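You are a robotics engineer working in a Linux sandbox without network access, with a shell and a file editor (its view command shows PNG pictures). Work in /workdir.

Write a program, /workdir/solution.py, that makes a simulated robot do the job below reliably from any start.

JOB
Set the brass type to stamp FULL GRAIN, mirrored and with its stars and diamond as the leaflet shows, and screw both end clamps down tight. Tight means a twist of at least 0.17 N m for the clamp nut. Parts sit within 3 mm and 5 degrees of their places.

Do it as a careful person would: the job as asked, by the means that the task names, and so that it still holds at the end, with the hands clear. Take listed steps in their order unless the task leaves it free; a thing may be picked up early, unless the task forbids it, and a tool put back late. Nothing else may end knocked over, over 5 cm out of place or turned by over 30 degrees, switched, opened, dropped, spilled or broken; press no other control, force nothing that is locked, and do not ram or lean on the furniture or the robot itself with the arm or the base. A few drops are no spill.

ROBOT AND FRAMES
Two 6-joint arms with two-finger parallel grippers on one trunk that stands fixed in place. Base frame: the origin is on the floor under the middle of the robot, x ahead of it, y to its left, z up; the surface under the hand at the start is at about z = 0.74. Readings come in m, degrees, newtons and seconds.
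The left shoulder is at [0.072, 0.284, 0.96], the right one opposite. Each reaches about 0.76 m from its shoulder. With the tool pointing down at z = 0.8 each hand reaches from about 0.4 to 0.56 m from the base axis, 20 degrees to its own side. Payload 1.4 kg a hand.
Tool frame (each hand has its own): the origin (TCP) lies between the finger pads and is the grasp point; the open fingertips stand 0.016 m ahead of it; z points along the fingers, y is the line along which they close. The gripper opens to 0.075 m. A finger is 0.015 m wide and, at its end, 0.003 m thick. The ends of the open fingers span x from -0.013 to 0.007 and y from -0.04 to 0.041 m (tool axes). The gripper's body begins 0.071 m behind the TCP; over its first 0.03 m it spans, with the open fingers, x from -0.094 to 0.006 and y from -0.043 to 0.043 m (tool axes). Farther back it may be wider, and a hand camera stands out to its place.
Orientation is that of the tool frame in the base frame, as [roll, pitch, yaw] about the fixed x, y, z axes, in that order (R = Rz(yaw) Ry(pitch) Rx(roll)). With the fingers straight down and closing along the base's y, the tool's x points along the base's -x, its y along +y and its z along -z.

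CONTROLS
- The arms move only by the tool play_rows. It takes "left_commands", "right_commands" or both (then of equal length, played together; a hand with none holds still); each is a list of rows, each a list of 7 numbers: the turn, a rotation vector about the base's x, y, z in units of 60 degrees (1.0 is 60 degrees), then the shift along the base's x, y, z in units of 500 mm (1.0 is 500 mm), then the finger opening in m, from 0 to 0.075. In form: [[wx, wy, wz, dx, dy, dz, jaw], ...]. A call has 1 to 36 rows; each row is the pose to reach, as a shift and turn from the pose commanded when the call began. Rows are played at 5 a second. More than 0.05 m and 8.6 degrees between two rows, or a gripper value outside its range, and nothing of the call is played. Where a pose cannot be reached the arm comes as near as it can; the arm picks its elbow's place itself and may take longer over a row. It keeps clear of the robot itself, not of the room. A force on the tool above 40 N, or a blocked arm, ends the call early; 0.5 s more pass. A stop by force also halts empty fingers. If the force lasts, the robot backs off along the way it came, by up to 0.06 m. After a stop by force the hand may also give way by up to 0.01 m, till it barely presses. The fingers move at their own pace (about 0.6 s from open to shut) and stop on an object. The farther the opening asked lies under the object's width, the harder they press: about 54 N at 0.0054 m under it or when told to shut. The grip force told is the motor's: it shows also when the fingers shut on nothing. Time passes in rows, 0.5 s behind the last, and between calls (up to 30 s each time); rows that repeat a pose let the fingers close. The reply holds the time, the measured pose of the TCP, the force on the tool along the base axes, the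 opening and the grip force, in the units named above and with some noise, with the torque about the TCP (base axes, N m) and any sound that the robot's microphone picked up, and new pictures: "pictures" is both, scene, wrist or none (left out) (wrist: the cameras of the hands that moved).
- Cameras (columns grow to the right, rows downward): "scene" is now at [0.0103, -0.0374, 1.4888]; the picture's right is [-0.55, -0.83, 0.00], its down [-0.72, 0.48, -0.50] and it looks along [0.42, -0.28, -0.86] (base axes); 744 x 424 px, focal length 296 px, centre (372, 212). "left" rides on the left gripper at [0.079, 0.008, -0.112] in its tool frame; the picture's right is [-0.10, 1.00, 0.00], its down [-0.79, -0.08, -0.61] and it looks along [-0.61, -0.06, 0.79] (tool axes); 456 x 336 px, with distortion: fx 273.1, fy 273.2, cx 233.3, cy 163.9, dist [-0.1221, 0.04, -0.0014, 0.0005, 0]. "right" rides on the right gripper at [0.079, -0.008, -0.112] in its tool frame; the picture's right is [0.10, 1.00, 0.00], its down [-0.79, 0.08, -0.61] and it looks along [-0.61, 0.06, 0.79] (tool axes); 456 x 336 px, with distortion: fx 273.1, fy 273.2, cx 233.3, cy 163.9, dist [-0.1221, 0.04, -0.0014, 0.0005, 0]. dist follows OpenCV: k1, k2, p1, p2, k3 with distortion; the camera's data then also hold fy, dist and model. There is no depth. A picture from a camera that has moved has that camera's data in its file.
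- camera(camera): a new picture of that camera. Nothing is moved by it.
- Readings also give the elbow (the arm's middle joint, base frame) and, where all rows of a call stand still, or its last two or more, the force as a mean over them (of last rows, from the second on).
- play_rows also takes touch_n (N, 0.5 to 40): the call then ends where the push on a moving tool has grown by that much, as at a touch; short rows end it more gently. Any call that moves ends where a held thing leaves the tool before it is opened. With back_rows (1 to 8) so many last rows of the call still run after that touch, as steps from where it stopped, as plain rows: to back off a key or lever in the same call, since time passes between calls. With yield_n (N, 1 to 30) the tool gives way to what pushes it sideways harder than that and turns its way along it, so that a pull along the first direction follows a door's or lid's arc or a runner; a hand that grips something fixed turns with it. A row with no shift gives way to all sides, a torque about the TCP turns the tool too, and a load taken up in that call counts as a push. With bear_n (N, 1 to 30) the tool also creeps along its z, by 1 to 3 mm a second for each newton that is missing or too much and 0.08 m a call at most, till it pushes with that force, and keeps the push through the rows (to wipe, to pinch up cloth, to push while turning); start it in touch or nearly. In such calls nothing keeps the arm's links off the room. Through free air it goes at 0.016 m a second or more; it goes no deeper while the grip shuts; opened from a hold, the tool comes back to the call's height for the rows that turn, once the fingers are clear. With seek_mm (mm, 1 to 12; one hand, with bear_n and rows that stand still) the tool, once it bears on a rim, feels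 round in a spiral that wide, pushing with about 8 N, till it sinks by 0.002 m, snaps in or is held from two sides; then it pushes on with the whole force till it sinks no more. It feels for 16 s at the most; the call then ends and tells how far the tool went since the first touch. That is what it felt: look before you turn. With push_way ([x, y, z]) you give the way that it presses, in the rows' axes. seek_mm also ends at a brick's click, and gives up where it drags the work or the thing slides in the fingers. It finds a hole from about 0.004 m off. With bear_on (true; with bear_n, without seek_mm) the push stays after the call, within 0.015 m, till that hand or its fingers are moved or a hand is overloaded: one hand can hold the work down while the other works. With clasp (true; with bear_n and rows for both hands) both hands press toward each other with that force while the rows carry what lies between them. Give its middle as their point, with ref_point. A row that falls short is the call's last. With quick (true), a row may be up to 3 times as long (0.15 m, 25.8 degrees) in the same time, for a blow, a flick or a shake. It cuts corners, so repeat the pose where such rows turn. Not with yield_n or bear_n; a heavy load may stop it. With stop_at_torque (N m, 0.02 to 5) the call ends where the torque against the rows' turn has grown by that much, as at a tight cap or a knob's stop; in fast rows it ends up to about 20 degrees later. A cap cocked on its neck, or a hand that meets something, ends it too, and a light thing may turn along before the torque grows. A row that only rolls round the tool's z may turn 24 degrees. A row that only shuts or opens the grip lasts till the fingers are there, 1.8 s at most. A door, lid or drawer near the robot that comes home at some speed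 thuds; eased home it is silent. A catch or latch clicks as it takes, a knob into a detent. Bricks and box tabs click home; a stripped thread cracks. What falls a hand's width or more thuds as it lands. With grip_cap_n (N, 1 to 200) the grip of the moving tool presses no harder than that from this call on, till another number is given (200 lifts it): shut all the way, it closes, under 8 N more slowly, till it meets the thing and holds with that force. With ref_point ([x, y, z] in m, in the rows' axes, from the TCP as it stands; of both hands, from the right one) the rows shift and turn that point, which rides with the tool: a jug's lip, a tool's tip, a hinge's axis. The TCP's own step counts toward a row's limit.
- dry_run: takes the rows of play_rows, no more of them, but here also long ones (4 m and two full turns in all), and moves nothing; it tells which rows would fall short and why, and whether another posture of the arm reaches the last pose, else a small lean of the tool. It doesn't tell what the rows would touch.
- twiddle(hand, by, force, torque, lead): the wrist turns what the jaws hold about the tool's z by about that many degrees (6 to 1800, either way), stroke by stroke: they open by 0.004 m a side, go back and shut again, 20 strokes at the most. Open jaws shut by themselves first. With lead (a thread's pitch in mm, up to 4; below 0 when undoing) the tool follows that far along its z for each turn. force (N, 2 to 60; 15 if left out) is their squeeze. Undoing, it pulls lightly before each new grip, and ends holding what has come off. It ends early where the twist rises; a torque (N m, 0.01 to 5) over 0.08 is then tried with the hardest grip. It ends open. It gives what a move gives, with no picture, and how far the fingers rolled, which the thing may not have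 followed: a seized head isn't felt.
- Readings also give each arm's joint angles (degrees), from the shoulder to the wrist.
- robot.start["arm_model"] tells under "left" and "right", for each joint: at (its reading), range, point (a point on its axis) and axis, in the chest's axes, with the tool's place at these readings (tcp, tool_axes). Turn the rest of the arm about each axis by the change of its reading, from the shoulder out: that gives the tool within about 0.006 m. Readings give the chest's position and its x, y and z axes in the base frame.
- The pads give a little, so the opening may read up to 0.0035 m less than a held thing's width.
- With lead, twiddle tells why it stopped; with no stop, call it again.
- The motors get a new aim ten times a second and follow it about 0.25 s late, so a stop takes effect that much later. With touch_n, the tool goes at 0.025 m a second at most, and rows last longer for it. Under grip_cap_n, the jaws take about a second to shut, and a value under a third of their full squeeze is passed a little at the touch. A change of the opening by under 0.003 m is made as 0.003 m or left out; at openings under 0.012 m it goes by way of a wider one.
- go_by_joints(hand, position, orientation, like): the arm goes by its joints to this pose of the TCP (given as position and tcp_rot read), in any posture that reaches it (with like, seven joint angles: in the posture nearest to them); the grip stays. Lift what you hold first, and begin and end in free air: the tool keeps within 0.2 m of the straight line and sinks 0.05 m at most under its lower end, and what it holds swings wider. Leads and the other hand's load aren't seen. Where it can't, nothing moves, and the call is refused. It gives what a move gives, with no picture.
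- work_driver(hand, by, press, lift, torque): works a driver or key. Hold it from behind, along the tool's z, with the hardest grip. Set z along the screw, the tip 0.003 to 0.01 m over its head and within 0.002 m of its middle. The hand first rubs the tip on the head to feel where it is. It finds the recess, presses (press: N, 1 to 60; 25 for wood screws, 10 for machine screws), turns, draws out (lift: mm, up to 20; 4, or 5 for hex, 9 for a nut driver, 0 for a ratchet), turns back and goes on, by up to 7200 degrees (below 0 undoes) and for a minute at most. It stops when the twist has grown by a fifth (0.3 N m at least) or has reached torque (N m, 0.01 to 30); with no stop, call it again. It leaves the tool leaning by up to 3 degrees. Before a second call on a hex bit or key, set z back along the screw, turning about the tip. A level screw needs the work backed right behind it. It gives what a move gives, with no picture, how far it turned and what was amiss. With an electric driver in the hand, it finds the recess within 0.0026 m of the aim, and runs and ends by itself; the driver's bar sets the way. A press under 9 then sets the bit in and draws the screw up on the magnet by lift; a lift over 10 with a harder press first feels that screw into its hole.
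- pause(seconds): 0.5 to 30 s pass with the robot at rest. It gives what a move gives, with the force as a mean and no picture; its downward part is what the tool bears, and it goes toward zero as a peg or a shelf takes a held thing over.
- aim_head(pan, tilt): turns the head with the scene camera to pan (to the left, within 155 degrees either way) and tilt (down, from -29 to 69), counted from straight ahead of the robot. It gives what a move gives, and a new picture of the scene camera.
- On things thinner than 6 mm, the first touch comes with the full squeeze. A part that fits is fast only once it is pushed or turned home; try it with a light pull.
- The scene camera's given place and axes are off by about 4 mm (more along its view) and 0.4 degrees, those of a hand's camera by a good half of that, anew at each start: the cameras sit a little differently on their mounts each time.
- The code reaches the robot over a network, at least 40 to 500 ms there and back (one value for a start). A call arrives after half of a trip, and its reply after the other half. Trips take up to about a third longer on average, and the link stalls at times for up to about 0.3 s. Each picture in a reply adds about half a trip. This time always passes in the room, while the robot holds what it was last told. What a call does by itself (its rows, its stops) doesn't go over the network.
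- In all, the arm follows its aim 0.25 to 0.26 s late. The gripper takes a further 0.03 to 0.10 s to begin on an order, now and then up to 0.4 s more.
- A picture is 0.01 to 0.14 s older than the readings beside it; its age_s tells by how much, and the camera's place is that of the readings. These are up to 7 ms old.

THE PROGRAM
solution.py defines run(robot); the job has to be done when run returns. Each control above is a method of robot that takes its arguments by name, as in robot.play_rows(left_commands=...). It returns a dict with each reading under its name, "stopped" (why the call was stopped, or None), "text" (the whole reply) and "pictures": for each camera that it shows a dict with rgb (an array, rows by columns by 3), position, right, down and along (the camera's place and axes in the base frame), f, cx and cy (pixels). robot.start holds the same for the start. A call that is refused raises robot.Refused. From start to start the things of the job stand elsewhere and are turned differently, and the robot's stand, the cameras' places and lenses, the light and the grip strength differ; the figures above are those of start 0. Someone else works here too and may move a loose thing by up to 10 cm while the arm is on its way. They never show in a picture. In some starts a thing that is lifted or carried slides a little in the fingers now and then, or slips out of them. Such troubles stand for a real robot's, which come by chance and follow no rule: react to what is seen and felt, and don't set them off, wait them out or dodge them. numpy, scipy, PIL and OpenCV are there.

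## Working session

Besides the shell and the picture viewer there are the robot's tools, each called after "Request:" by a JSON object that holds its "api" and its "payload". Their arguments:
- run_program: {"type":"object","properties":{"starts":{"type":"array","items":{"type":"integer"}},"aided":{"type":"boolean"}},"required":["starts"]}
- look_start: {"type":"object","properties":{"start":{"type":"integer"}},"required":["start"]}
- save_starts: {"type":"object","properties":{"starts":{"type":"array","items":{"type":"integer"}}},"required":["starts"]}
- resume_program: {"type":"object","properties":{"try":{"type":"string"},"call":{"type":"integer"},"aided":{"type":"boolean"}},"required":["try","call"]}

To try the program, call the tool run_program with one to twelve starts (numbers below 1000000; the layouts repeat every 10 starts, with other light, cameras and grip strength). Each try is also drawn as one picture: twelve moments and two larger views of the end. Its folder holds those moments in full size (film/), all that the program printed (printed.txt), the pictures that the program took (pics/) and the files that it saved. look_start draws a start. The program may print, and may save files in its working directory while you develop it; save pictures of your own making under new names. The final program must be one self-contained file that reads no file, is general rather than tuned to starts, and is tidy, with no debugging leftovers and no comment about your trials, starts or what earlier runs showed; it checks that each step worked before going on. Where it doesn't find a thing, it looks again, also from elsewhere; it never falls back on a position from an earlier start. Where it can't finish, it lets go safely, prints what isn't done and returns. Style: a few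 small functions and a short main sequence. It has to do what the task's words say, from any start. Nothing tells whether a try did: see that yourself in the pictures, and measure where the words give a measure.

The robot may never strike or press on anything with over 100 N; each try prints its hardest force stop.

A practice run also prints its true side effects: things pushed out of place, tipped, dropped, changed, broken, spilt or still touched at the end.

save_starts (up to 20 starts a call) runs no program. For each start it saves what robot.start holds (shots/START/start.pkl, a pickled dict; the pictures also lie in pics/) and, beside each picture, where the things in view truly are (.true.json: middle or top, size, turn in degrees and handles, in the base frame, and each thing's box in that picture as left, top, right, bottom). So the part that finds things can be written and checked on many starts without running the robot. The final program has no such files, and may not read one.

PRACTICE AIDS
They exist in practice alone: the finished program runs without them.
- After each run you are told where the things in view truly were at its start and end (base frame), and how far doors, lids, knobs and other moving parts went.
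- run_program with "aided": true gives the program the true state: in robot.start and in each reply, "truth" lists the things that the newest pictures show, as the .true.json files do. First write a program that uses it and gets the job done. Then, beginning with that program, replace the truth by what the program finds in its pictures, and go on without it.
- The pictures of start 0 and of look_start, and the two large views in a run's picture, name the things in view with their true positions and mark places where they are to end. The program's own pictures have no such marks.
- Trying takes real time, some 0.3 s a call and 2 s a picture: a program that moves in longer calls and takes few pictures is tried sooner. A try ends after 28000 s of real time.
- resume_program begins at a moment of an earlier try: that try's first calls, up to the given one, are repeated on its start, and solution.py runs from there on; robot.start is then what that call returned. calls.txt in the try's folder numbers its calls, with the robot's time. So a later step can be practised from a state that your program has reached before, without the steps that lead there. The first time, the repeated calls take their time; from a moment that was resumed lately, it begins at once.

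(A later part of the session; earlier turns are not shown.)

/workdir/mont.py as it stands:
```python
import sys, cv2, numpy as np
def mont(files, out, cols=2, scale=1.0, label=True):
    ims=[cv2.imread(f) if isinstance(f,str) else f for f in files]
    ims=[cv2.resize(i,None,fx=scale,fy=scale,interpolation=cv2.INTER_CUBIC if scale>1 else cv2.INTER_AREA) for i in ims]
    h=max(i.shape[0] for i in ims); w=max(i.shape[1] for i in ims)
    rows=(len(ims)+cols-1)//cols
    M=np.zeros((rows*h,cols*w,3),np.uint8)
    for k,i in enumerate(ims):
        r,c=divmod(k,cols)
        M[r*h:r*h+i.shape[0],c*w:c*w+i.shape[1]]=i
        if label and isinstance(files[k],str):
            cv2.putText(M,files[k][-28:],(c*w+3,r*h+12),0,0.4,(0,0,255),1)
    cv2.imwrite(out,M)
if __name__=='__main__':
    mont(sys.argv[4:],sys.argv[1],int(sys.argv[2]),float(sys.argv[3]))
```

```bash
cd /workdir && cat src/g_move.py src/h_plan.py
```

```text
# ---------------------------------------------------------------- moving

class Arm(ArmModel):
    """Moves one arm; all poses are true poses of its tool."""

    def __init__(self, robot, bench, side):
        super().__init__(bench.belief, side)
        self.robot, self.bench, self.reply, self.jaw, self.held = robot, bench, robot.start, 75, None
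        self.home = shift(230, 400 * np.sign(self.root[1, 3]), 990) @ spin(2, 30 * np.sign(self.root[1, 3])) @ DOWN
        self.parked = self.calibrated = self.dazzled = False

    @property
    def reading(self):
        return read_pose(self.reply, self.side)

    @property
    def tool(self):
        return self.truth(self.reading)(self.belief.x)

    @property
    def opening(self):
        return self.reply[self.side + '_opening'] * 1000

    @property
    def twist(self):
        return self.reply[self.side + '_ft_torque'][2]

    def note(self, reply):
        """Takes in the reply to a move, and makes sure that all went well."""
        before, self.reply, self.parked = self.reading, reply, False
        moved = between(before, self.reading)
        self.belief.forget(self.slack_slots, np.exp(-(norm(moved[:3]) + 3 * norm(moved[3:])) / 30), SLACK)
        if self.held and self.opening < 1.5:
            self.bench.lose(self.held)
            self.held = None
            raise Trouble('the part slipped out of the fingers')
        if reply['stopped']:
            raise Trouble(reply['stopped'])

    def play(self, readings, **options):
        """Goes through these readings, with more of them where they lie too far apart for a row."""
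        way = []
        for last, this in zip([self.reading, *readings], readings):
            change = between(last, this)
            rows = int(max(norm(change[:3]) / 48, norm(change[3:]) / 8.4)) + 1
            way += [nudged(last, change * (k + 1) / rows) for k in range(rows)]
        changes = [between(self.reading, reading) for reading in way[:36]]
        rows = [np.r_[change[3:] / 60, change[:3] / 500, self.jaw / 1000].tolist() for change in changes]
        self.note(self.robot.play_rows(**{self.side + '_commands': rows}, **options))
        if way[36:]:
            self.play(way[36:], **options)

    def line(self, tool, step=30.0):
        change = between(self.reading, self.reading_for(tool))
        rows = int(max(norm(change[:3]) / step, norm(change[3:]) / 6)) + 1
        self.play([nudged(self.reading, change * (k + 1) / rows) for k in range(rows)])

    def settle(self, tool, within=1.2, tries=5):
        """Goes straight to a pose, and ends with a fading shiver that frees the joints from their friction."""
        for _ in range(tries):
            change = between(self.reading, self.reading_for(tool))
            if norm(change[:3]) < within and norm(change[3:]) < within:
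                break
            change *= max(.65, 1 - 1.3 / (norm(change) + .1))  # The joints tend to overshoot.
            rows = int(max(norm(change[:3]) / 8, norm(change[3:]) / 4)) + 3
            way = [nudged(self.reading, change * (1 - np.cos(np.pi * (k + 1) / rows)) / 2) for k in range(rows)]
            shiver = np.outer(np.linspace(1, 0, 11) * (-1) ** np.arange(11), (.12, .6, -.6, .75, .75, .75))
            self.play([*way, *chain(self.root, joints(self.root, way[-1]) + shiver)[-1]])

    def bear(self, depth, way=(0, 0, 0)):
        """Sinks by up to this depth, till the hand bears down lightly, while it goes a way to the side."""
        down = unit(between(self.reading, self.reading_for(shift(z=-10) @ self.tool))[:3])
        rows = [shift(*step) @ self.reading for step in np.linspace((0, 0, 0), way, int(min(depth + 8, 36)))]
        self.play(rows, bear_n=3, push_way=down.tolist())

    def follow(self, tools):
        self.play([self.reading_for(tool) for tool in tools])

    def grip(self, jaw):
        self.jaw = min(jaw, 75)
        self.play([self.reading] * 2)

    def outline(self):
        """Points all over the hand and what it holds."""
        points = hand_points(self.opening, max(self.opening, self.jaw))
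        return np.vstack([points, apply(self.held.at(), self.held.shape.corners)]) if self.held else points

    def route(self, tool):
        """The readings along the lowest clear way, by the joints, from over the hand to over a pose, if any."""
        reliefs, points = [Relief(self.bench.things, margin, 34) for margin in (2, 9, 20)], self.outline()
        for widest, via, height in itertools.product((2, 1, 0), ([], [self.home]), range(0, 250, 10)):
            ends = np.array([self.over(end, max(0, TABLE_Z + height - end[2, 3])) for end in (self.tool, tool)])
            corners = self.angles(np.array([ends[0], *via, ends[1]]))
            way = np.vstack([np.linspace(a, b, int(abs(b - a).max() / 2) + 2) for a, b in zip(corners, corners[1:])])
            readings = chain(self.root, way)[-1]
            # The berth that things are given widens on the way out, and narrows on the way in.
            berths = np.minimum(abs(way[:, None] - way[[0, -1]]).max(2).min(1) // 6, widest).astype(int)
            if all(reliefs[k].room(self.truth(one)(self.belief.x), points) > 12 for k, one in zip(berths, readings)):
                return readings

    def travel(self, tool):
        """Goes up, over and down."""
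        readings = self.route(tool)
        if readings is None:
            raise Trouble('there is no clear way')
        rise = between(self.reading, readings[0])
        lift = [nudged(self.reading, rise * k / 6) for k in range(7)]
        if norm(rise[:3]) > 5:
            self.play(spaced(lift))
        self.play(spaced([self.reading, *readings]))
        if norm(between(self.tool, tool)[:3]) > 5:
            self.line(tool)

    def park(self):
        if not self.parked:
            self.travel(self.home)
            self.parked = True

    def look(self):
        view = self.view(self.robot.camera(camera=self.side)['pictures'][self.side], self.reading, self.opening)
        before = self.held and self.held.at()
        self.bench.observe(view)
        self.dazzled = view.dazzled
        if self.held and norm((self.held.at() - before)[:3, 3]) > 5:
            raise Trouble(f'the {self.held.name} has slid in the fingers')
        return view

    def measure_mount(self, picture):
        """Learns where the camera sits from the outline of the fingers."""
        view = self.view(picture, self.reading, self.opening)
        tips = Thing(self.belief, 'fingers', np.eye(4), [0] * 6, fingers(self.opening))
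        view.balance(np.mgrid[10:440:10, 10:230:10].T.reshape(-1, 2) * 1.0)
        view.free[60:200, 4:-4], view.free[200:], tips.arm = 1, 0, self
        return locate(view, tips, [], .4)

    def vantages(self, point, distances, sides, rows, face=(0, 0, 1)):
        """Merits and poses, best first, from which the camera has a clear view of a face at a point."""
        tilts, yaws, distance, side, row = np.array(list(itertools.product(
            range(-24, 37, 12), range(0, 360, 15), distances, sides, rows))).T
        aims = apply(self.nominal_mount, unit(np.c_[side, row, np.ones(len(row))]) * distance[:, None])
        tools = spin(2, yaws) @ spin(1, -tilts) @ DOWN
        tools[:, :3, 3] = point - np.einsum('nij,nj->ni', tools[:, :3, :3], aims)
        q, sights = self.angles(tools), (tools @ self.nominal_mount)[:, :3, 3] - point
        clarity = np.minimum(273 * (sights @ face) / distance ** 2, 1.25)
        effort = abs(q - joints(self.root, self.reading)).max(1)
        merit = np.minimum(leeway(q), 15) / 2 + 20 * clarity - 6 * abs(side) + 10 * row - effort / 25
        order = np.argsort(-merit)
        order = order[leeway(q[order]) > 3]
        bodies = [(thing.shape, shift(*-point) @ thing.at()) for thing in self.bench.things if thing.shape.radius > 50]
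        order = order[cast(bodies, sights[order])[0] > 1][:600]
        order = order[Relief(self.bench.things, 25, 34).room(tools[order], hand_points(75, 75)) > 16]
        return [(merit[k], tools[k]) for k in order]

    def fresh_vantage(self, holder, distance, postures):
        """The pose that frames the holder from a distance in a posture most unlike these, if there is any."""
        middle = (holder.at() @ shift(z=WALL_TOP))[:3, 3]
        tools = np.array([tool for _, tool in self.vantages(middle, [distance], [0], (-.2, -.3))])
        if not len(tools):
            return None
        corners = apply(inv(tools @ self.nominal_mount) @ holder.at(), holder.shape.at[::10])
        side, row = abs(corners[..., 0]) / corners[..., 2], corners[..., 1] / corners[..., 2]
        framed = ((side < .75) & (row > -.52) & (row < np.where(side < .2, .2, -.05))).mean(1)
        novelty = [norm(self.angles(tools) - old, axis=1) for old in postures] + [100 - np.arange(len(tools))]
        return tools[np.argmax(300 * framed + np.min(novelty, 0))]


def spaced(readings):
    """Leaves out the readings that aren't needed to keep the rows short enough."""
    kept = readings[:1]
    for this, following in zip(readings[1:], readings[2:]):
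        change = between(kept[-1], following)
        if norm(change[:3]) > 42 or norm(change[3:]) > 7.5:
            kept.append(this)
    return kept[1:] + readings[-1:]

# ---------------------------------------------------------------- planning grasps

Grasp = namedtuple('Grasp', 'merit arm hold width')  # The hold is the pose of the tool in the frame of the part.
JAW_ROOM = 11  # How much wider than a part the fingers open round it.
NUT_JAW, SWEEP_STEP = 33, 8  # The opening round a nut on its stud, and the steps in which it is turned.
UPRIGHT = 8  # A part that leans by more has to be stood up first.
YAWS, PITCHES = box(range(0, 360, 15), range(0, 360, 4), [0]).T[:2]  # All the ways to turn the hand to a part.
TURNS = spin(2, YAWS) @ spin(1, PITCHES) @ DOWN


@functools.cache
def holds(shape, way):
    """The holds with the hand turned one way, how well the pads cover the part in each, and its width between them."""
    frame = shift(*shape.solids[0].mean(0)) @ spin(2, YAWS[way])
    width = round(np.ptp(apply(inv(frame), shape.solids[0])[:, 1]))
    turn, face = spin(1, PITCHES[way]) @ DOWN, box(np.arange(-12.5, 13), [0], np.arange(-14.5, 15))
    offsets, cover = box(np.arange(-14, 22.), [0], np.arange(-22, 6, 1.5)), []
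    for side in 1, -1:
        touched = face[shape.distance(apply(frame, face + (0, side * (width / 2 - 1.2), 0))) < 0]
        x, _, z = np.moveaxis(apply(inv(turn), touched) - offsets[:, None], -1, 0)
        area = ((x < PAD_FRONT - .5) & (z < TIP - .5) & (z > -11) & (x > PAD_BACK + .5 + .92 * (z - TIP))).sum(1)
        cover.append(area / np.clip(.45 * len(touched), 1, 80))
    if shape is SHAPES['nut'] and PITCHES[way] == 0:
        cover.append(2 * (offsets[:, 0] == 0))
    tools = np.tile(frame @ turn, (len(offsets), 1, 1))
    tools[:, :3, 3] = apply(frame @ turn, offsets)
    tips = apply(tools, box((PAD_BACK, PAD_FRONT), (-width / 2 - 4, width / 2 + 4), [TIP]))
    cover = np.min(cover, 0) * (shape.distance(tips.reshape(-1, 3)).reshape(-1, 4).min(1) > 2.5)
    return tools[cover > .4], cover[cover > .4], width


def fallen(place):
    """Whether a part at this pose does not stand upright on the table."""
    return tilt(place) > UPRIGHT or place[2, 3] > TABLE_Z + 4


def turn_in_jaws(shape, grasp, opening):
    """The least turn about its middle that makes a part as narrow as the jaws are now; None if none does."""
    if shape is SHAPES['lump']:
        return np.eye(4)
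    middle = shift(*shape.solids[0].mean(0))
    for angle in sorted(range(-75, 76, 3), key=abs):
        turn = middle @ spin(2, angle) @ inv(middle)
        if -1 < np.ptp(apply(inv(grasp.hold) @ turn, shape.solids[0])[:, 1]) - opening < (3 if angle == 0 else 1.6):
            return turn


class Station:
    """A pose at which a part is taken or put, and how well each way to hold it works there."""

    def __init__(self, arms, part, place, reliefs, rise, allowed=True):
        self.part, self.place, self.reliefs, self.known = part, place, reliefs, {}
        tools = place @ shift(*part.shape.solids[0].mean(0)) @ TURNS @ shift(z=-11)
        usable = (tools[:, 2, 2] < -.47) & (abs(tools[:, 2, 1]) < .6) & allowed
        if tilt(place) > UPRIGHT and part.name != 'nut':
            usable &= YAWS % 90 == 0
        self.ease = np.full((len(arms), len(TURNS)), -99.0)
        for ease, arm in zip(self.ease, arms):
            least = np.minimum(*(leeway(arm.angles(shift(z=up) @ tools[usable])) for up in (0, rise)))
            merit = np.minimum(least / 20, np.minimum(least / 4, .6)) - tools[usable, 2, 2] - 1.6 - .1 * arm.parked
            ease[usable] = np.where(least > -6, merit, -99)

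    def room(self, way):
        """What it costs each hold of this way that the hand comes close to things."""
        if way not in self.known:
            tools, _, width = holds(self.part.shape, way)
            tools, points = self.place @ tools, hand_points(width - 1, width + JAW_ROOM)
            cost = np.full(len(tools), -99.0)
            free = np.flatnonzero(self.reliefs[0].room(tools, points[::7]) > 2.5)
            for relief, room, toll in zip(self.reliefs[::-1], (3.5, 2.5, 2.5), (0, -.3, -1.2)):
                clear = relief.room(tools[free], points) > room
                cost[free[clear]], free = toll, free[~clear]
            self.known[way] = cost
        return self.known[way]


def best_grasp(arms, one, other, least):
    """The best grasp that works at two stations, if it has more than the least merit."""
    bounds = np.minimum(one.ease, other.ease) + 1.1 - .5 * (YAWS % 90 > 0) * (one.part.name != 'nut')
    found = None
    for k, way in zip(*np.unravel_index(np.argsort(-bounds, None), bounds.shape)):
        if bounds[k, way] < least + .02:
            break
        tools, cover, width = holds(one.part.shape, way)
        merit = bounds[k, way] - 1.1 + np.minimum(cover, .9 + np.minimum(cover, 2) / 10)
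        for station in one, other:
            if merit.max(initial=-99) > least:
                merit = merit + station.room(way)
        if merit.max(initial=-99) > least:
            least = merit.max()
            found = Grasp(least, arms[k], tools[merit.argmax()], width)
    return found


def free_spots(bench, others):
    """Spots of the table with room round them, those in front of the holder first."""
    spots = box(range(-200, 301, 25), range(-200, 126, 25), [0])
    spots = apply(bench.holder.at(), spots[np.argsort(norm(spots - (30, -110, 0), axis=1))])
    relief, chosen = Relief(others, 40), []
    for x, y, _ in spots:
        bare = relief.room(shift(x, y, TABLE_Z), np.zeros((1, 3))) == 0
        if bare and all(norm(spot - (x, y)) > 60 for spot in chosen):
            chosen.append(np.array([x, y]))
    return chosen[:8]


def turned_round(spots):
    return [shift(*spot) @ spin(2, yaw) for spot in spots for yaw in range(0, 360, 30)]


def longest_sweep(bench, arms, nut):
    """The arm that can turn a nut the farthest in one stroke, and the holds along that stroke."""
    relief, runs = Relief([thing for thing in bench.things if thing is not nut], 1), []
    for lean, arm in itertools.product((0, 14, -14), arms):
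        sweep = shift(z=17) @ spin(2, -SWEEP_STEP * np.arange(720 // SWEEP_STEP)) @ spin(1, lean) @ DOWN @ shift(z=-11)
        tools = shift(z=TABLE_Z + BASE_TOP + FOOT - nut.at()[2, 3]) @ nut.at() @ sweep
        usable = (relief.room(tools, hand_points(24, NUT_JAW)) > 0) & (leeway(arm.angles(tools)) > 2)
        for run, in find_objects(label(usable)[0]):
            runs.append((len(sweep[run]) - 3 * arm.parked - abs(lean) / 2, arm, sweep[run]))
    if not runs:
        raise Trouble('no hand can turn the nut')
    return max(runs, key=lambda run: run[0])[1:]


def spare_place(bench, arm):
    """A free place on the table where this arm can put what it holds."""
    lying = arm.held.shape.resting(arm.tool @ arm.held.at())
    places = [place @ lying for place in turned_round(free_spots(bench, bench.things))]
    tools = np.array(places) @ inv(arm.held.at())
    room = Relief(bench.things, 6).room(tools, hand_points(arm.opening, arm.opening + JAW_ROOM))
    return places[np.argmax(np.minimum(leeway(arm.angles(tools)), 15) + 5 * np.minimum(room, 0))]


def plan(bench, arms, part, goals, allowed=True, floor=0):
    """The next move of a part, if any: the grasp, where to, and whether that is a goal or a spot for a new grasp."""
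    others = [thing for thing in bench.things if thing is not part]
    ideal = bench.belief.x.copy()  # At a goal, the row gives way to the new part till each type is in its place.
    ideal[[slot for thing in others if thing.base for slot in thing.own]] = 0
    loose = [Relief(others, margin) for margin in (2.5, 6)]
    close = [Relief(others, margin, floor, ideal) for margin in (.6, 2)]
    here, lying = Station(arms, part, part.at(), [Relief(others, .6), *loose], 20), part.shape.resting(part.at())
    ends = [Station(arms, part, goal, close, 45, allowed) for goal in goals]
    least, choice = -2.5, None
    for end in ends:
        if grasp := best_grasp(arms, here, end, least):
            least, choice = grasp.merit, (grasp, end.place, True)
    least += .35
    for spot in free_spots(bench, others):
        if least > .7 - .5 * (tilt(lying) > UPRIGHT):
            break
        for yaw in range(0, 360 if tilt(lying) > UPRIGHT else PERIOD[part.name], 15):
            stage = Station(arms, part, shift(*spot) @ spin(2, yaw) @ lying, loose, 35)
            first = best_grasp(arms, here, stage, least)
            for second in filter(None, (first and best_grasp(arms, end, stage, least) for end in ends)):
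                if min(first.merit, second.merit) > least:
                    least, choice = min(first.merit, second.merit) + .05, (first, stage.place, False)
    return choice


def plan_righting(bench, arms, part):
    """The next move of a fallen part: it is put down so near to upright, or else to its side, that it tips there."""
    spots = free_spots(bench, [thing for thing in bench.things if thing is not part])[:2]
    for lean, least, most in (12, 0, 103), (70, 66, 161), (102, 98, 180):
        if least <= tilt(part.at()) <= most:
            leaning = [part.shape.laid((spin(2, side) @ spin(1, lean))[:3, 2]) for side in range(0, 360, 90)]
            goals = [place @ one for place in turned_round(spots) for one in leaning]
            if choice := plan(bench, arms, part, goals):
                return *choice[:2], False


def way_out(bench, middle):
    """The direction with the most room in which to draw a part from a point toward the front of the holder."""
    holder = bench.holder.at()
    paths = middle + apply(spin(2, heading(holder) + np.arange(0, 360, 15)), box(range(5, 61, 5), [0], [0]))
    blocked = np.maximum(9 - Relief(bench.things, 6).room(np.eye(4), paths[:, :, None]), 0).sum(1)
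    left = norm(paths[:, -1] - apply(holder, np.array([30, -110, 0])), axis=1)
    return unit(paths[np.argmin(blocked + left / 8), 0] - middle)


def plan_drag(bench, arms, middle):
    """The arm and the pose with which to press on or behind a part round a point, and the way to draw it."""
    way, relief, options = way_out(bench, middle), Relief(bench.things, 1.5), []
    turns = TURNS[TURNS[:, 2, 2] < -.6] @ shift(-1.75, 0, -TIP)
    for behind, arm in itertools.product(range(0, 16, 3), arms):
        ends = [shift(*middle + way * step + (0, 0, 5 - behind / 3)) @ turns for step in (-behind, 30)]
        merit = behind / 15 - turns[:, 2, 2] + sum(
            np.minimum(relief.room(end, hand_points(0, 0)), 0) + np.minimum(leeway(arm.angles(end)), 10) / 20
            for end in ends)
        options.append((merit.max(), arm, ends[0][merit.argmax()], way * (30 + behind)))
    merit, *drag = max(options, key=lambda option: option[0])
    if merit < 0:
        raise Trouble('a part lies where no hand gets at it')
    return drag
```

```bash
cd /workdir && cat src/i_job.py
```

```text
# ---------------------------------------------------------------- the job

LOOSE, SNUG = (1.8, 1.3, 3.5, 1.2, 1.2, 1.2), (1, 1, 2.5, 1, 1, 1)  # How well to aim before lowering a part.
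GAP = .2  # Between two types, as the leaflet has them.
TIGHT = .17 + .07  # In N m: the twist asked for, and the wrist's own friction.


class Job:
    def __init__(self, robot):
        self.robot, self.bench, self.able, self.tried = robot, Bench(), [], []
        self.arms = [Arm(robot, self.bench, side) for side in ('right', 'left')]

    def use(self, arm):
        for other in self.arms:
            if other is not arm:
                other.park()
        return arm

    def prepare(self):
        for arm in self.arms:
            arm.measure_mount(self.robot.start['pictures'][arm.side])
        self.survey()
        self.calibrate_arms()

    def calibrate_arms(self):
        self.able = [arm for arm in self.arms[::-1] if self.calibrate(arm)][::-1]
        if not self.able:
            raise Trouble('no hand camera makes out the holder')

    def calibrate(self, arm):
        """Looks at the whole holder from postures that differ as much as they can, till three looks agree."""
        holder, postures, agreed, arm.calibrated = self.bench.holder, [], 0, False
        for distance in 310, 270, 240, 330, 290, 250, 310, 270, 240:
            tool = arm.fresh_vantage(holder, distance, postures)
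            if tool is None:
                continue
            postures.append(arm.angles(tool))
            self.use(arm).travel(tool)
            if not agreed:
                arm.forget()
            arm.look()
            agreed = agreed + 1 if holder.seen else 0
            if agreed == 3:
                arm.calibrated = True
                return True

    def inspect(self, spot, face=(0, 0, 1)):
        """Looks at a spot with the camera that gets the best view of it, if one can."""
        room = Relief([self.bench.holder, *self.bench.named('board')], 12).room(np.eye(4), spot[None])
        spot = spot + (0, 0, max(0, 3 - room))
        options = [(merit - 3 * arm.parked - 10 * arm.dazzled, arm, tool) for arm in self.able
                   for merit, tool in arm.vantages(spot, (170, 210, 260), (-.35, 0, .35), (-.25, -.4), face)[:3]]
        for _, arm, tool in sorted(options, key=lambda option: -option[0]):
            if arm.route(tool) is not None:
                self.use(arm).travel(tool)
                return arm.look()

    def examine(self, view, spot, warm):
        """Looks at a patch from all round, to find out whether a missing part has fallen there, and how."""
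        bench, sights = self.bench, [sight(self.bench, view, warm)]
        if bench.on_board(spot, 10):
            self.find_spares()
        for side in range(0, 360, 90):
            if bench.missing() and (view := self.inspect(spot, .75 * (spin(2, side) @ spin(1, 60))[:3, 2])):
                sights.append(sight(bench, view, warm))
        names = [name for name in sorted(bench.missing()) if is_warm(name) == warm]
        middle, votes = triangulate(sights, spot)
        log('VOTES', middle, votes, len(sights))
        if len(sights) < 3 or votes < 1.5 or not 0 < len(names) < 3:
            return
        fitted = [(*fallen_pose(sights, name, middle), name) for name in names]
        cover, place, name = max(fitted, key=lambda one: one[0])
        log('FALLEN', name, cover, place[:3, 3], place[2, :3], heading(place))
        if cover > .65 and far(place[:3, 3], [thing.at()[:3, 3] for thing in bench.named(name)]):
            bench.things.append(Thing(bench.belief, name, place, [2, 2, .7, 2, 2, 3]))
        else:
            self.dislodge(middle)

    def dislodge(self, middle):
        """Takes whatever lies round a point to a free spot; where the fingers don't fit round it, draws it out."""
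        bench, middle = self.bench, np.r_[middle[:2], max(middle[2], TABLE_Z + 7)]
        lump = Thing(bench.belief, 'lump', shift(*middle) @ spin(2, heading(bench.holder.at())), [0] * 6)
        goals = [shift(z=TABLE_Z + 25) @ place for place in turned_round(free_spots(bench, bench.things)[:3])]
        if move := plan(bench, self.able, lump, goals):
            grasp, place, _ = move
            log('DISLODGE', grasp.arm.side, grasp.merit, grasp.hold[:3, 3], tilt(grasp.hold @ DOWN), heading(grasp.hold))
            bench.things.append(lump)
            self.pick(lump, grasp)
            self.set_down(grasp.arm, place)
        else:
            self.drag(*plan_drag(bench, self.able, middle))

    def drag(self, arm, tool, way):
        """Sets the shut fingers on or behind a part, and draws it along."""
        log('DRAG', arm.side, tool[:3, 3], tilt(tool @ DOWN), way)
        self.bench.hints.insert(0, apply(tool, np.array([0, 0, TIP])) + way)
        arm.jaw = 0
        self.use(arm).travel(arm.over(tool, 45))
        arm.look()
        arm.settle(shift(z=20) @ tool, 1.5)
        arm.bear(16)
        log('pressing', between(tool, arm.tool))
        arm.bear(2, way)
        log('dragged', between(tool, arm.tool))
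        self.retreat(arm)

    def park(self):
        for arm in self.arms:
            arm.park()

    def survey(self):
        """Takes in the table with the scene camera, and turns the head if it doesn't find what it needs."""
        self.park()
        for pan in None, -20, 10, -45, 35:
            reply = self.robot.camera(camera='scene') if pan is None else self.robot.aim_head(pan=pan, tilt=55)
            if self.bench.overview(reply['pictures']['scene']):
                return
        raise Trouble('the holder, the board or the leaflet is not to be seen')

    def find_spares(self):
        """Looks over the board till its spare types are known, so that what else lies on it stands out."""
        board = self.bench.named('board')[0]
        board.shape = SHAPES['bare board']
        for spot in apply(board.at(), box((-45, 45, 0), (-55, 55, 0), [15])):
            if not all(map(self.bench.named, set(TYPES) - set(TEXT))):
                self.inspect(spot)

    def search(self):
        """Looks at patches that nothing explains, and then all over the table, till all parts are known."""
        bench = self.bench
        for widen in None, self.survey, bench.doubt_everything:
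            aimed, examined = [], []
            if widen and bench.missing():
                widen()
            while bench.missing() and (fresh := [spot for spot in bench.hints if far(spot, aimed)]):
                aimed.append(fresh[0])
                self.search_round(fresh[0], examined)
        if bench.missing():
            raise Hopeless(f'{", ".join(sorted(bench.missing()))} not found')

    def search_round(self, spot, examined):
        """Looks at a spot, and more closely at the patches there that might be a missing part."""
        bench = self.bench
        if bench.on_board(spot, 10):
            self.find_spares()
        if not (view := self.inspect(spot)):
            return
        patches = list(bench.patches)
        if bench.holder.shape.distance(apply(inv(bench.holder.at()), spot[None]))[0] < 12:
            patches.append((spot, False))  # Steel doesn't stand out from the holder.
        for point, warm in patches:
            if norm(point - spot) < 45 and warm in map(is_warm, bench.missing()) and far(point, examined):
                examined.append(point)
                self.examine(view, point, warm)

    def pick(self, part, grasp):
        """Takes a part, and tells by how much the jaws have turned it."""
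        arm, name, expected = self.use(grasp.arm), part.name, part.at()
        arm.jaw = grasp.width + JAW_ROOM
        arm.travel(arm.over(expected @ grasp.hold, 50))
        for height, within in (26, 2.5), (0, 1.5), (0, 1.5):
            part.loosen(np.diag([.5, .5, 0, 0, 0, .5]))
            arm.look()
            if not part.seen and height > 0 and not fallen(expected):
                self.bench.lose(part)
            if part not in self.bench.named(name) or norm(between(expected, part.at())) > 10:
                raise Trouble(f'the {name} is not where it was')
            arm.settle(shift(z=height) @ part.at() @ grasp.hold, within)
        miss = between(inv(grasp.hold), inv(arm.tool) @ part.at())
        if norm(miss[:3]) > 6:
            raise Trouble(f'the hand does not get to the {name}')
        arm.grip(0)
        turn = turn_in_jaws(part.shape, grasp, arm.opening)
        log('grip error', miss, 'opening', arm.opening, grasp.width, turn is not None and round(heading(turn)))
        if turn is None:
            self.bench.lose(part)
            raise Trouble(f'the fingers missed the {name}')
        part.put(nudged(inv(grasp.hold), miss * (1, 0, 1, 0, 1, 0)) @ turn, [.6, .4, .6, .5, .5, .5], arm)
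        if name != 'nut' and 5 < heading(grasp.hold @ spin(2, 90)) % 90 < 85:
            part.loosen([[0, 0, 0, *10 * grasp.hold[2, :3]]])
        arm.held, self.tried = part, []
        log('holding', six(part.at()))
        arm.line(shift(z=25) @ arm.tool, 10)
        arm.look()
        log('in hand', bool(part.seen), six(part.at()))
        return turn

    def release(self, arm, place, sigma, base=None):
        part, arm.held = arm.held, None
        if fallen(place):
            self.bench.lose(part)
        part.put(place, sigma, base=base)
        self.retreat(arm)

    def retreat(self, arm):
        """Lifts the hand clear, open unless it carries a part."""
        arm.grip(0 if arm.held else arm.opening + JAW_ROOM)
        arm.line(arm.over(arm.tool, 30), 8)
        arm.look()

    def set_down(self, arm, place):
        part = arm.held
        arm.travel(shift(z=30) @ place @ inv(part.at()))
        arm.look()
        arm.line(shift(z=8) @ place @ inv(part.at()), 8)
        arm.bear(6)
        log('set down', between(place, arm.tool @ part.at()))
        if between(place, arm.tool @ part.at())[2] > 8:
            place = arm.tool @ part.at()
        self.release(arm, place, [3, 3, .1, .05, .05, 2 * (part.name != 'nut')])

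    def offset(self, arm, goal):
        return between(goal, inv(self.bench.holder.at()) @ arm.tool @ arm.held.at())

    def tool_for(self, arm, goal):
        return self.bench.holder.at() @ goal @ inv(arm.held.at())

    def align(self, arm, goal, within=LOOSE):
        """Brings the held part to a pose in the holder's frame, by sight."""
        for leniency in np.maximum(1, np.linspace(-.2, 1.8, 11)):
            arm.look()
            error = self.offset(arm, goal)
            log('align', error)
            if self.bench.holder.seen and (abs(error) / leniency < within).all():
                return
            arm.settle(self.tool_for(arm, goal), .3, 1)
        raise Trouble(f'the {arm.held.name} cannot be brought over its place')

    def lower(self, arm, goal, height, entry, within=LOOSE):
        """Lowers the held part from a height over its goal till it bears; again if it stays on the entry."""
        aim = shift(z=height) @ goal
        for _ in range(4):
            self.align(arm, aim, within)
            arm.bear(height)
            log('down', self.offset(arm, goal), arm.reply[arm.side + '_contact_force'])
            if self.offset(arm, goal)[2] < entry:
                return
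            arm.look()
            error = self.offset(arm, goal)
            aim = shift(*-.7 * error[:2]) @ aim
            arm.line(shift(z=max(height - error[2], 6)) @ arm.tool, 5)
        raise Trouble(f'the {arm.held.name} does not go down into its place')

    def hover(self, arm, goal):
        arm.travel(self.tool_for(arm, shift(z=12) @ goal))
        arm.held.loosen(np.diag([.3, .1, .3, .1, .3, .1]))
        arm.look()
        arm.settle(self.tool_for(arm, shift(z=2) @ goal), tries=1)

    def sees(self, part):
        """Whether a part is to be seen where it was put; a clamp is looked at from its outer end."""
        for lean in 0, 30, -30:
            if not part.seen:
                side = part.at() @ spin(0, lean) @ spin(1, 55 * (part.name == 'clamp'))
                self.inspect(apply(part.at(), part.shape.solids[0].mean(0)), .9 * side[:3, 2])
        return part.seen

    def confirm(self, part):
        if not self.sees(part):
            self.bench.lose(part)
            raise Trouble(f'the {part.name} is not in its place')

    def seat_type(self, arm, goal):
        part, holder, beside = arm.held, self.bench.holder, shift(-5.5) @ goal
        self.hover(arm, shift(z=29) @ beside)
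        self.lower(arm, beside, 29, 4)
        floor = arm.tool[2, 3]
        for _ in range(8):
            error, lift = self.offset(arm, goal), np.clip(floor + 1 - arm.tool[2, 3], -1, 2)
            log('slide', error, arm.reply[arm.side + '_contact_force'])
            if error[0] > -.3:
                break
            arm.line(shift(*holder.at()[:3, 0] * (.4 - .7 * error[0]) + (0, 0, lift)) @ arm.tool, .8)
        self.bench.loosen_row()
        self.release(arm, goal, [1.5, .3, .2, .5, .5, 1], holder)
        log('placed', bool(part.seen), between(goal, inv(holder.at()) @ part.at()))

    def seat_clamp(self, arm, goal):
        """Pushes the row together with the clamp, lowers that over its stud and lets it slide home."""
        part, holder, height = arm.held, self.bench.holder, STUD_TOP - BASE_TOP - SLIDE + 6
        self.hover(arm, shift(z=height) @ goal @ shift(7))
        self.align(arm, shift(z=height) @ goal @ shift(7))
        self.lower(arm, goal, height, 1, SNUG)
        self.bench.loosen_row()
        self.release(arm, shift(z=-SLIDE) @ goal, [.3, .3, 1, 3, 1, 1], holder)
        log('placed', bool(part.seen), between(shift(z=-SLIDE) @ goal, inv(holder.at()) @ part.at()))

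    def seat_nut(self, arm, goal):
        start = shift(z=THREAD_TOP - BASE_TOP - FOOT) @ goal
        self.hover(arm, shift(z=17) @ start)
        self.lower(arm, start, 17, 6, SNUG)
        self.release(arm, start, [.2, .2, .5, .1, .1, 0], self.bench.holder)

    def tighten(self, nut):
        """Turns a nut stroke by stroke, till two strokes in a row end with the full twist."""
        arm, sweep = longest_sweep(self.bench, self.able, nut)
        log('sweep', arm.side, len(sweep), nut.seen)
        arm.jaw, tight = NUT_JAW, 0
        self.use(arm).travel(arm.over(nut.at() @ sweep[0], 30))
        arm.look()
        arm.settle(shift(z=16) @ nut.at() @ sweep[0], 1.5)
        for _ in range(9 * 360 // SWEEP_STEP // len(sweep) + 3):
            end, twist = self.stroke(arm, nut, sweep)
            tight = tight + 1 if twist > TIGHT else 0
            if tight == 2:
                log('TIGHT', twist, nut.guess[2, 3])
                return self.retreat(arm)
            arm.follow(nut.at() @ sweep[end::-2])
        raise Trouble('the nut does not get tight')

    def stroke(self, arm, nut, sweep):
        """Takes the nut, turns it bit by bit and lets it go. Tells where in the sweep that was, and with what twist."""
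        arm.look()
        arm.settle(nut.at() @ sweep[0], 1.5, 3)
        log('stroke from', between(nut.at() @ sweep[0], arm.tool)[:3])
        arm.grip(0)
        if abs(arm.opening - 24) > 2:
            self.retreat(arm)
            self.confirm(nut)
            raise Trouble('the fingers missed the nut')
        for bit in np.array_split(range(len(sweep)), max(1, len(sweep) // 7)):
            arm.follow(nut.at() @ sweep[[*bit, bit[-1]]])
            if (twist := arm.twist) > TIGHT:
                break
        log('stroke', between(nut.at() @ sweep[bit[-1]], arm.tool), 'z', round(nut.guess[2, 3], 1), twist, bool(nut.seen), arm.reply[arm.side + '_grasp_force'])
        nut.guess[2, 3] = max(nut.guess[2, 3] - bit[-1] * SWEEP_STEP / 360, BASE_TOP + FOOT)
        arm.grip(NUT_JAW)
        return bit[-1], twist

    def recover(self):
        """Gets both hands empty and clear of the table."""
        for arm in self.arms:
            if not arm.parked:
                self.retreat(arm)
            if arm.held:
                self.set_down(arm, spare_place(self.bench, arm))
        for lump in self.bench.named('lump'):
            self.bench.lose(lump)

    def attempt(self, action, *arguments):
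        """Does a step, and begins it anew after a mishap; after several, the arms are measured anew."""
        for again in range(9):
            try:
                if again:
                    self.recover()
                if again in (4, 7) and self.bench.holder:
                    self.calibrate_arms()
                return action(*arguments)
            except Hopeless:
                raise
            except Exception as trouble:
                log('TROUBLE', repr(trouble) if isinstance(trouble, Trouble) else 'Error ' + traceback.format_exc()[-600:])
                reason = trouble
        raise Hopeless(reason)

    def fetch(self, name, goal):
        """Gets a part into a hand, held so that it can go to its goal."""
        bench, square = self.bench, PITCHES == 0 if name == 'nut' else YAWS % 180 == 0
        for _ in range(6):
            self.search()
            part = max((part for part in bench.named(name) if not part.base), key=lambda part: fallen(part.at()))
            holder = bench.holder.at()
            goals = [holder @ goal @ spin(2, turn) for turn in range(0, 360, PERIOD[name])]
            if fallen(part.at()):
                move = plan_righting(bench, self.able, part)
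            else:
                move = plan(bench, self.able, part, goals, square, floor=41 if name == 'clamp' else 0)
            middle = apply(part.at(), part.shape.solids[0].mean(0))
            self.tried.append(middle)
            if not move or sum(norm(middle - old) < 25 for old in self.tried) > 3:
                bench.lose(part)
                self.dislodge(middle)
                continue
            grasp, place, final = move
            log('PLAN', name, grasp.arm.side, f'merit {grasp.merit:.2f} width {grasp.width}', 'tilt', round(tilt(part.at() @ grasp.hold @ DOWN)), round(tilt(place @ grasp.hold @ DOWN)), grasp.hold[:3, 3], 'final' if final else six(inv(holder) @ place))
            turn = self.pick(part, grasp)
            if final:
                return grasp.arm, inv(holder) @ place
            self.set_down(grasp.arm, place @ turn if tilt(place) < UPRIGHT else place)
        raise Trouble(f'the {name} cannot be held the right way')

    def seated(self, name, goal, within=6.5):
        place = self.bench.holder.at() @ goal
        return [part for part in self.bench.named(name) if part.base and norm((part.at() - place)[:2, 3]) < within]

    def fit_part(self, name, goal):
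        if not self.seated(name, goal):
            {'clamp': self.seat_clamp, 'nut': self.seat_nut}.get(name, self.seat_type)(*self.fetch(name, goal))
        for part in self.seated(name, goal):
            if name == 'nut':
                self.tighten(part)
            else:
                self.confirm(part)

    def proofread(self):
        """Makes sure that every part is still in its place."""
        amiss = [name for name, goal in steps()
                 if not (any(map(self.sees, self.seated(name, goal))) and self.seated(name, goal, 3))]
        log('PROOF', amiss, [round(float((inv(self.bench.holder.at()) @ p.at() - g)[0, 3]), 1) for n, g in steps() for p in self.seated(n, g)])
        if amiss:
            raise Hopeless(f'{", ".join(amiss)} not seen in place at the last look')


def steps():
    """The parts in their order, with their places in the holder's frame."""
    widths = np.array([TYPES[name][0] + GAP for name in TEXT])
    for name, x in zip(TEXT, (widths.sum() + widths) / 2 - widths.cumsum()):
        yield name, shift(x, 0, FLOOR)
    for end in 0, 180:
        yield 'clamp', spin(2, end) @ shift(STUD - HOLE, 0, BASE_TOP + SLIDE)
    for end in 0, 180:
        yield 'nut', spin(2, end) @ shift(STUD, 0, BASE_TOP + FOOT)


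def run(robot):
    job, todo = Job(robot), list(steps())
    try:
        job.attempt(job.prepare)
        while todo:
            job.attempt(job.fit_part, *todo[0])
            del todo[0]
        job.attempt(job.proofread)
        log('FINISHED')
    except Hopeless as reason:
        log('HOPELESS', reason)
        print(f'Not finished: {reason}. Still to be fitted: {[name for name, _ in todo]}.')
    try:
        job.attempt(job.recover)
        job.attempt(job.park)
    except Hopeless as reason:
        print(f'The hands are not parked: {reason}.')
```

```bash
cd /workdir && awk -F'[][]' '$2>=20 && $2<=75' runs/077_start6056/out.txt | cut -c1-220 | head -70
```

```text
[20] look right 1.4s +U +R
[23] look right 0.3s 
[25] look right 0.4s 
[27] look right 0.3s 
[29] look right 0.3s 
[31] look right 0.3s 
[31] VOTES [ 712.99 -218.08  753.  ] 4.091592 5
[35] look right 6.2s holder +star +A +nut
[37] look right 2.5s holder
[40] look left 1.9s holder nut? +F
[43] look right 2.4s 
[45] look right 0.6s 
[45] VOTES [624.18 -64.15 768.  ] 2.6253014 5
[45] FALLEN clamp 0.25712305 [624.66 -65.13 754.31] [0.95 0.07 0.3 ] -100.36634109909137
[45] DISLODGE right 0.8540787227700088 [-0.    6.1  -1.39] 36.00000000000003 -90.00000000000001
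[47] look right 0.5s 
[53] look right 0.6s 
[55] look right 0.6s 
[56] grip error [ 0.84  0.61  0.31 -0.37  0.06 -0.07] opening 5.0 30 0
[56] holding [   4.96   -0.     -4.41  106.61 -106.61  -34.71]
[58] look right 2.1s clamp?
[58] in hand False [   4.96   -0.     -4.41  106.61 -106.61  -34.71]
[62] look right 1.8s holder +nut
[64] set down [-1.06  0.32 -0.14  0.31  0.33  0.27]
[67] look right 2.0s holder
[70] look right 4.0s holder +G +L +clamp
[73] look left 2.1s holder +diamond
[75] look left 1.0s holder +L
```

```bash
cd /workdir && cat mo.sh; head -20 runs/077_start6056/out.txt | cut -c1-200; ls runs/077_start6056/pics | head -30; ./mo.sh 077_start6056 20 56 5 0.8
```

```text
#!/bin/bash
# mo.sh run from to [cols] [scale] : montage of the overlays between two calls
cd /workdir; python3 mont.py v/a.png ${4:-3} ${5:-0.6} $(for k in $(seq $2 $3); do f=runs/$1/o$(printf %04d $k).jpg; [ -f $f ] && echo $f; done | head -12)
[5] look left 0.2s holder
[7] look left 0.1s holder
[9] look left 0.1s holder
[12] look right 0.2s holder
[14] look right 0.1s holder
[16] look right 0.1s holder
[16] CHECKPOINT 0
[18] look right 0.5s +star
[20] look right 1.4s +U +R
[23] look right 0.3s 
[25] look right 0.4s 
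[27] look right 0.3s 
[29] look right 0.3s 
[31] look right 0.3s 
[31] VOTES [ 712.99 -218.08  753.  ] 4.091592 5
[35] look right 6.2s holder +star +A +nut
[37] look right 2.5s holder
[40] look left 1.9s holder nut? +F
[43] look right 2.4s 
[45] look right 0.6s 
000_left.json
000_left.png
000_right.json
000_right.png
000_scene.json
000_scene.png
004_scene.json
004_scene.png
006_left.json
006_left.png
010_left.json
010_left.png
013_left.json
013_left.png
017_right.json
017_right.png
020_right.json
020_right.png
023_right.json
023_right.png
025_right.json
025_right.png
028_right.json
028_right.png
031_right.json
031_right.png
034_right.json
034_right.png
037_right.json
037_right.png
```

View /workdir/v/a.png

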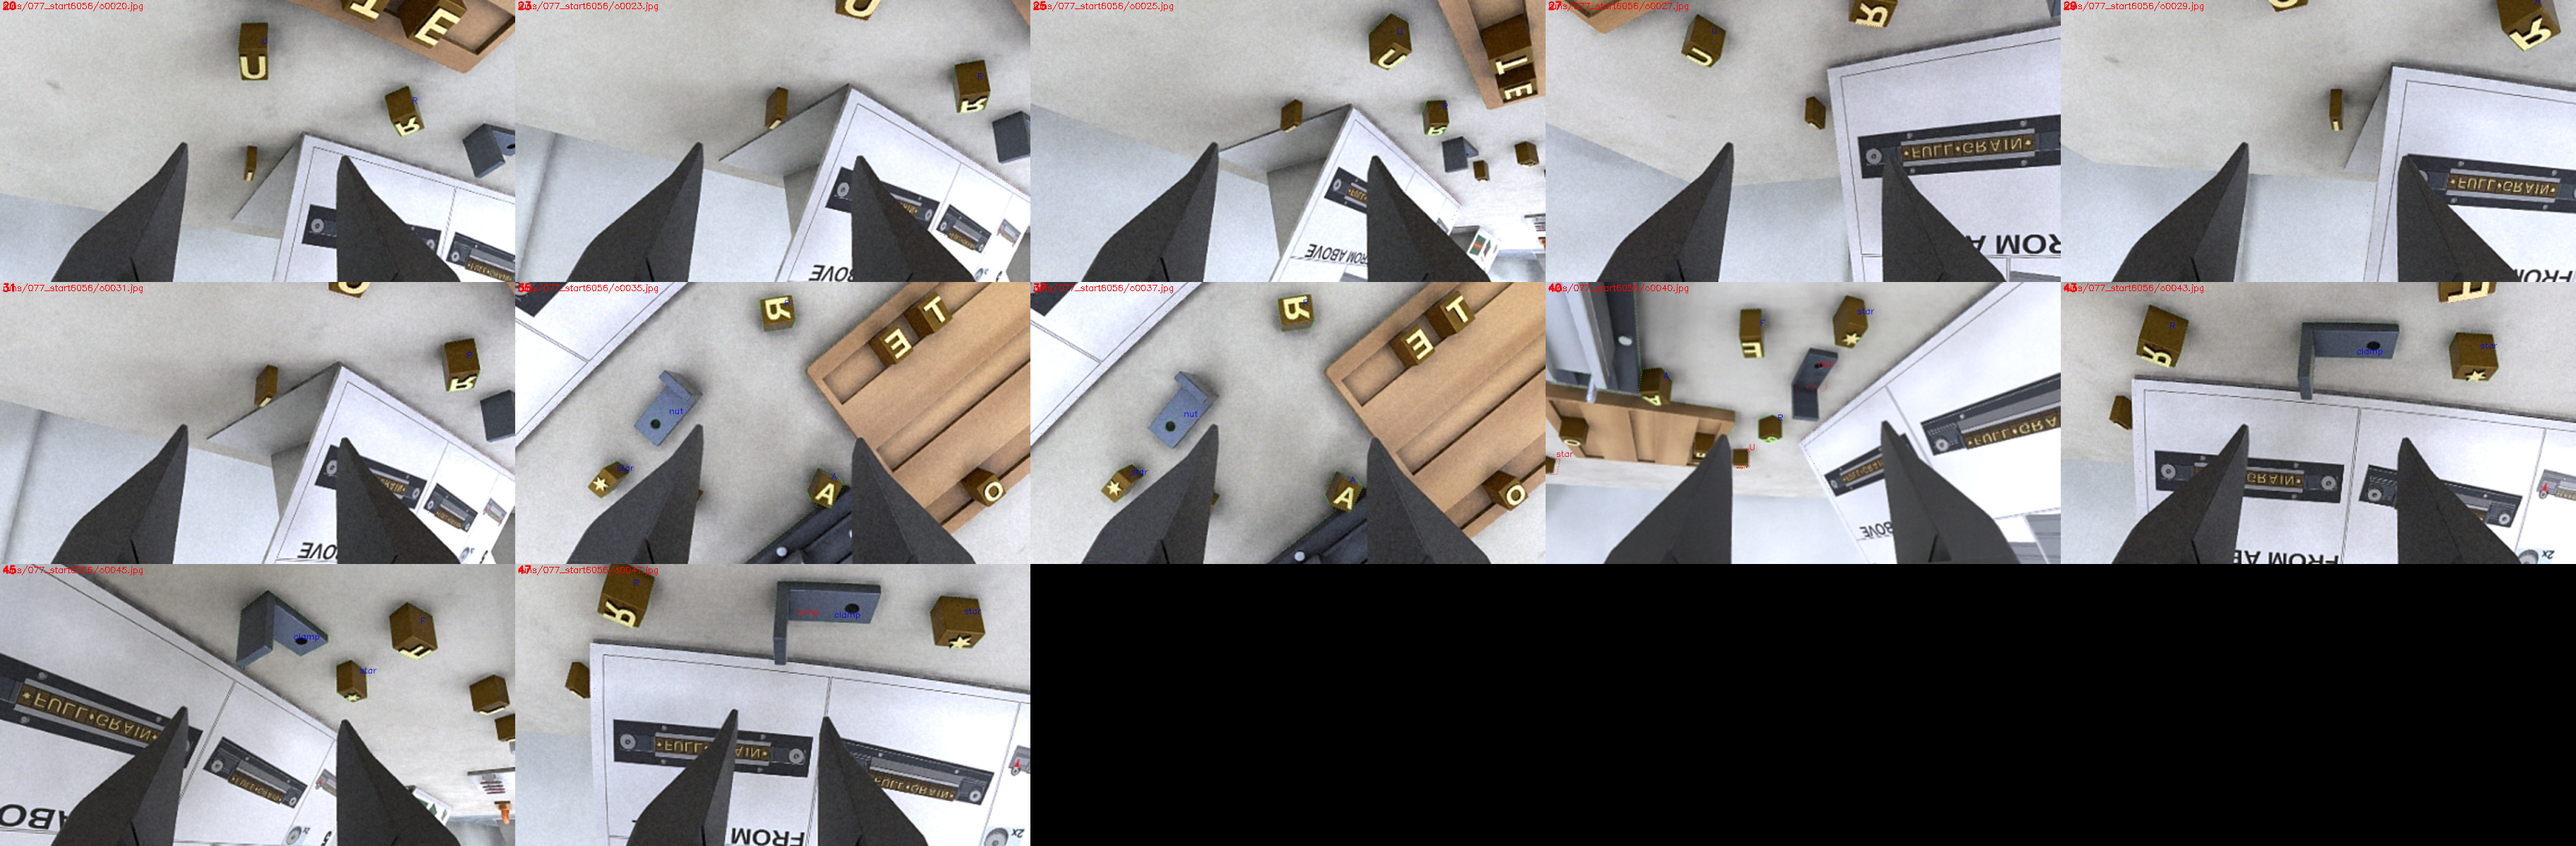

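```bash
cd /workdir && f(){ echo "== $1"; awk -F'[][]' -v a=$2 -v b=$3 '$2>=a && $2<=b' runs/$1/out.txt | cut -c1-190; }; f 077_start6014 50 80; f 077_start6009 450 480; f 077_start6104 616 660
```

```text
== 077_start6014
[51] look right 0.1s 
[53] look right 0.5s +star
[53] PLAN star right merit 0.94 width 20 tilt 20 20 [-5.56  0.   28.85] final
[55] look right 0.2s holder
[57] look right 0.2s holder
[61] look right 0.2s star?
[62] grip error [-0.66 -0.32  0.27  0.06  0.03  0.23] opening 0.0 20 False
[62] TROUBLE Trouble('the fingers missed the star')
[62] CHECKPOINT t62
[65] look right 0.7s holder
[68] look right 0.2s holder
[72] look right 0.1s 
[74] look right 0.2s 
[76] look right 0.2s 
[78] look right 0.2s 
[80] look right 0.6s holder +star
[80] PLAN star right merit 1.03 width 20 tilt 0 0 [-1.    0.   28.15] final
== 077_start6009
[450] slide [-3.31  1.28  0.32  0.    0.92  0.22] [3.7, 4.9, 1.8]
[451] slide [-0.51  0.97  0.29  0.09  0.92  0.17] [4.2, 3.3, 2.6]
[452] slide [0.35 1.11 0.25 0.   0.94 0.22] [4.1, 4.5, 2.9]
[455] look right 0.6s holder
[455] placed True [-2.03  0.2   0.06 -0.21 -0.13  0.39]
[455] CHECKPOINT 11
[455] PLAN star right merit 1.01 width 12 tilt 24 24 [-0.   -2.94 21.26] [  25.   -100.     -0.16   -0.01    0.12  135.68]
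[458] look right 1.8s holder? star? +star
[458] TROUBLE Trouble('the star is not where it was')
[458] CHECKPOINT t458
[461] look right 1.7s holder star? +star
[461] PLAN star right merit 0.37 width 12 tilt 36 36 [ 0.    1.31 29.47] [  25.   -100.     -0.16    0.01    0.13  150.68]
[463] look right 0.6s holder? star? star?
[463] TROUBLE Trouble('the star is not where it was')
[463] CHECKPOINT t463
[466] look right 0.6s holder
[466] PLAN star right merit 1.01 width 12 tilt 24 24 [-0.   -2.94 21.26] [  25.   -100.     -0.16   -0.01    0.13  135.67]
[469] look right 0.7s holder?
[474] look right 0.6s 
[480] look right 3.2s 
== 077_start6104
[616] HOME 24 24 1.0 0.0
[616] look right 0.5s holder
[616] CHECKPOINT 15
[616] PLAN nut right merit 1.10 width 24 tilt 0 0 [-0.  0. 26.] final
[620] HOME 24 24 1.0 0.0
[620] look right 2.3s holder
[622] HOME 21 24 1.0 0.0
[622] look right 2.3s holder
[626] look right 0.3s holder -nut
[626] TROUBLE Trouble('the nut is not where it was')
[626] CHECKPOINT t626
[629] HOME 24 24 1.0 0.0
[629] look right 2.1s holder +nut
[629] PLAN nut right merit 1.10 width 24 tilt 0 0 [-0.  0. 26.] final
[632] HOME 24 24 1.0 0.0
[632] look right 0.5s holder
[636] HOME 23 24 1.0 0.0
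[636] look right 0.4s holder
[638] look right 0.4s holder -nut
[638] TROUBLE Trouble('the nut is not where it was')
[638] CHECKPOINT t638
[641] HOME 24 24 1.0 0.0
[641] look right 2.3s holder +nut
[641] PLAN nut right merit 1.10 width 24 tilt 0 0 [-0.  0. 26.] final
[644] HOME 24 24 1.0 0.0
[644] look right 0.5s holder
[647] HOME 23 24 1.0 0.0
[647] look right 0.3s holder
[649] look right 0.3s holder
[650] grip error [-0.74  0.77 -0.06  0.19 -0.06  0.2 ] opening 23.400000000000002 24 0
[650] holding [ -0.74   0.    25.94  89.97 155.84   0.05]
[652] HOME 12 24 1.0 0.0
[652] look right 0.5s holder nut*?
[652] in hand False [ -0.74   0.    25.94  89.97 155.84   0.05]
[656] look right 0.8s holder nut*?
[658] look right 0.7s holder nut*?
[658] align [0.01 1.76 3.18 0.19 0.24 0.5 ]
[660] look right 0.8s holder nut*?
[660] align [-0.91  2.64  3.43  0.39  0.2   0.21]
```

```bash
cd /workdir && python3 mont.py v/a.png 4 0.65 $(ls runs/077_start6014/o00{5,6}?.jpg | head -8) $(ls runs/077_start6009/o04{5,6}?.jpg | tail -4) $(ls runs/077_start6104/o06{2,3}?.jpg | head -8)
```

```text
(no output)
```

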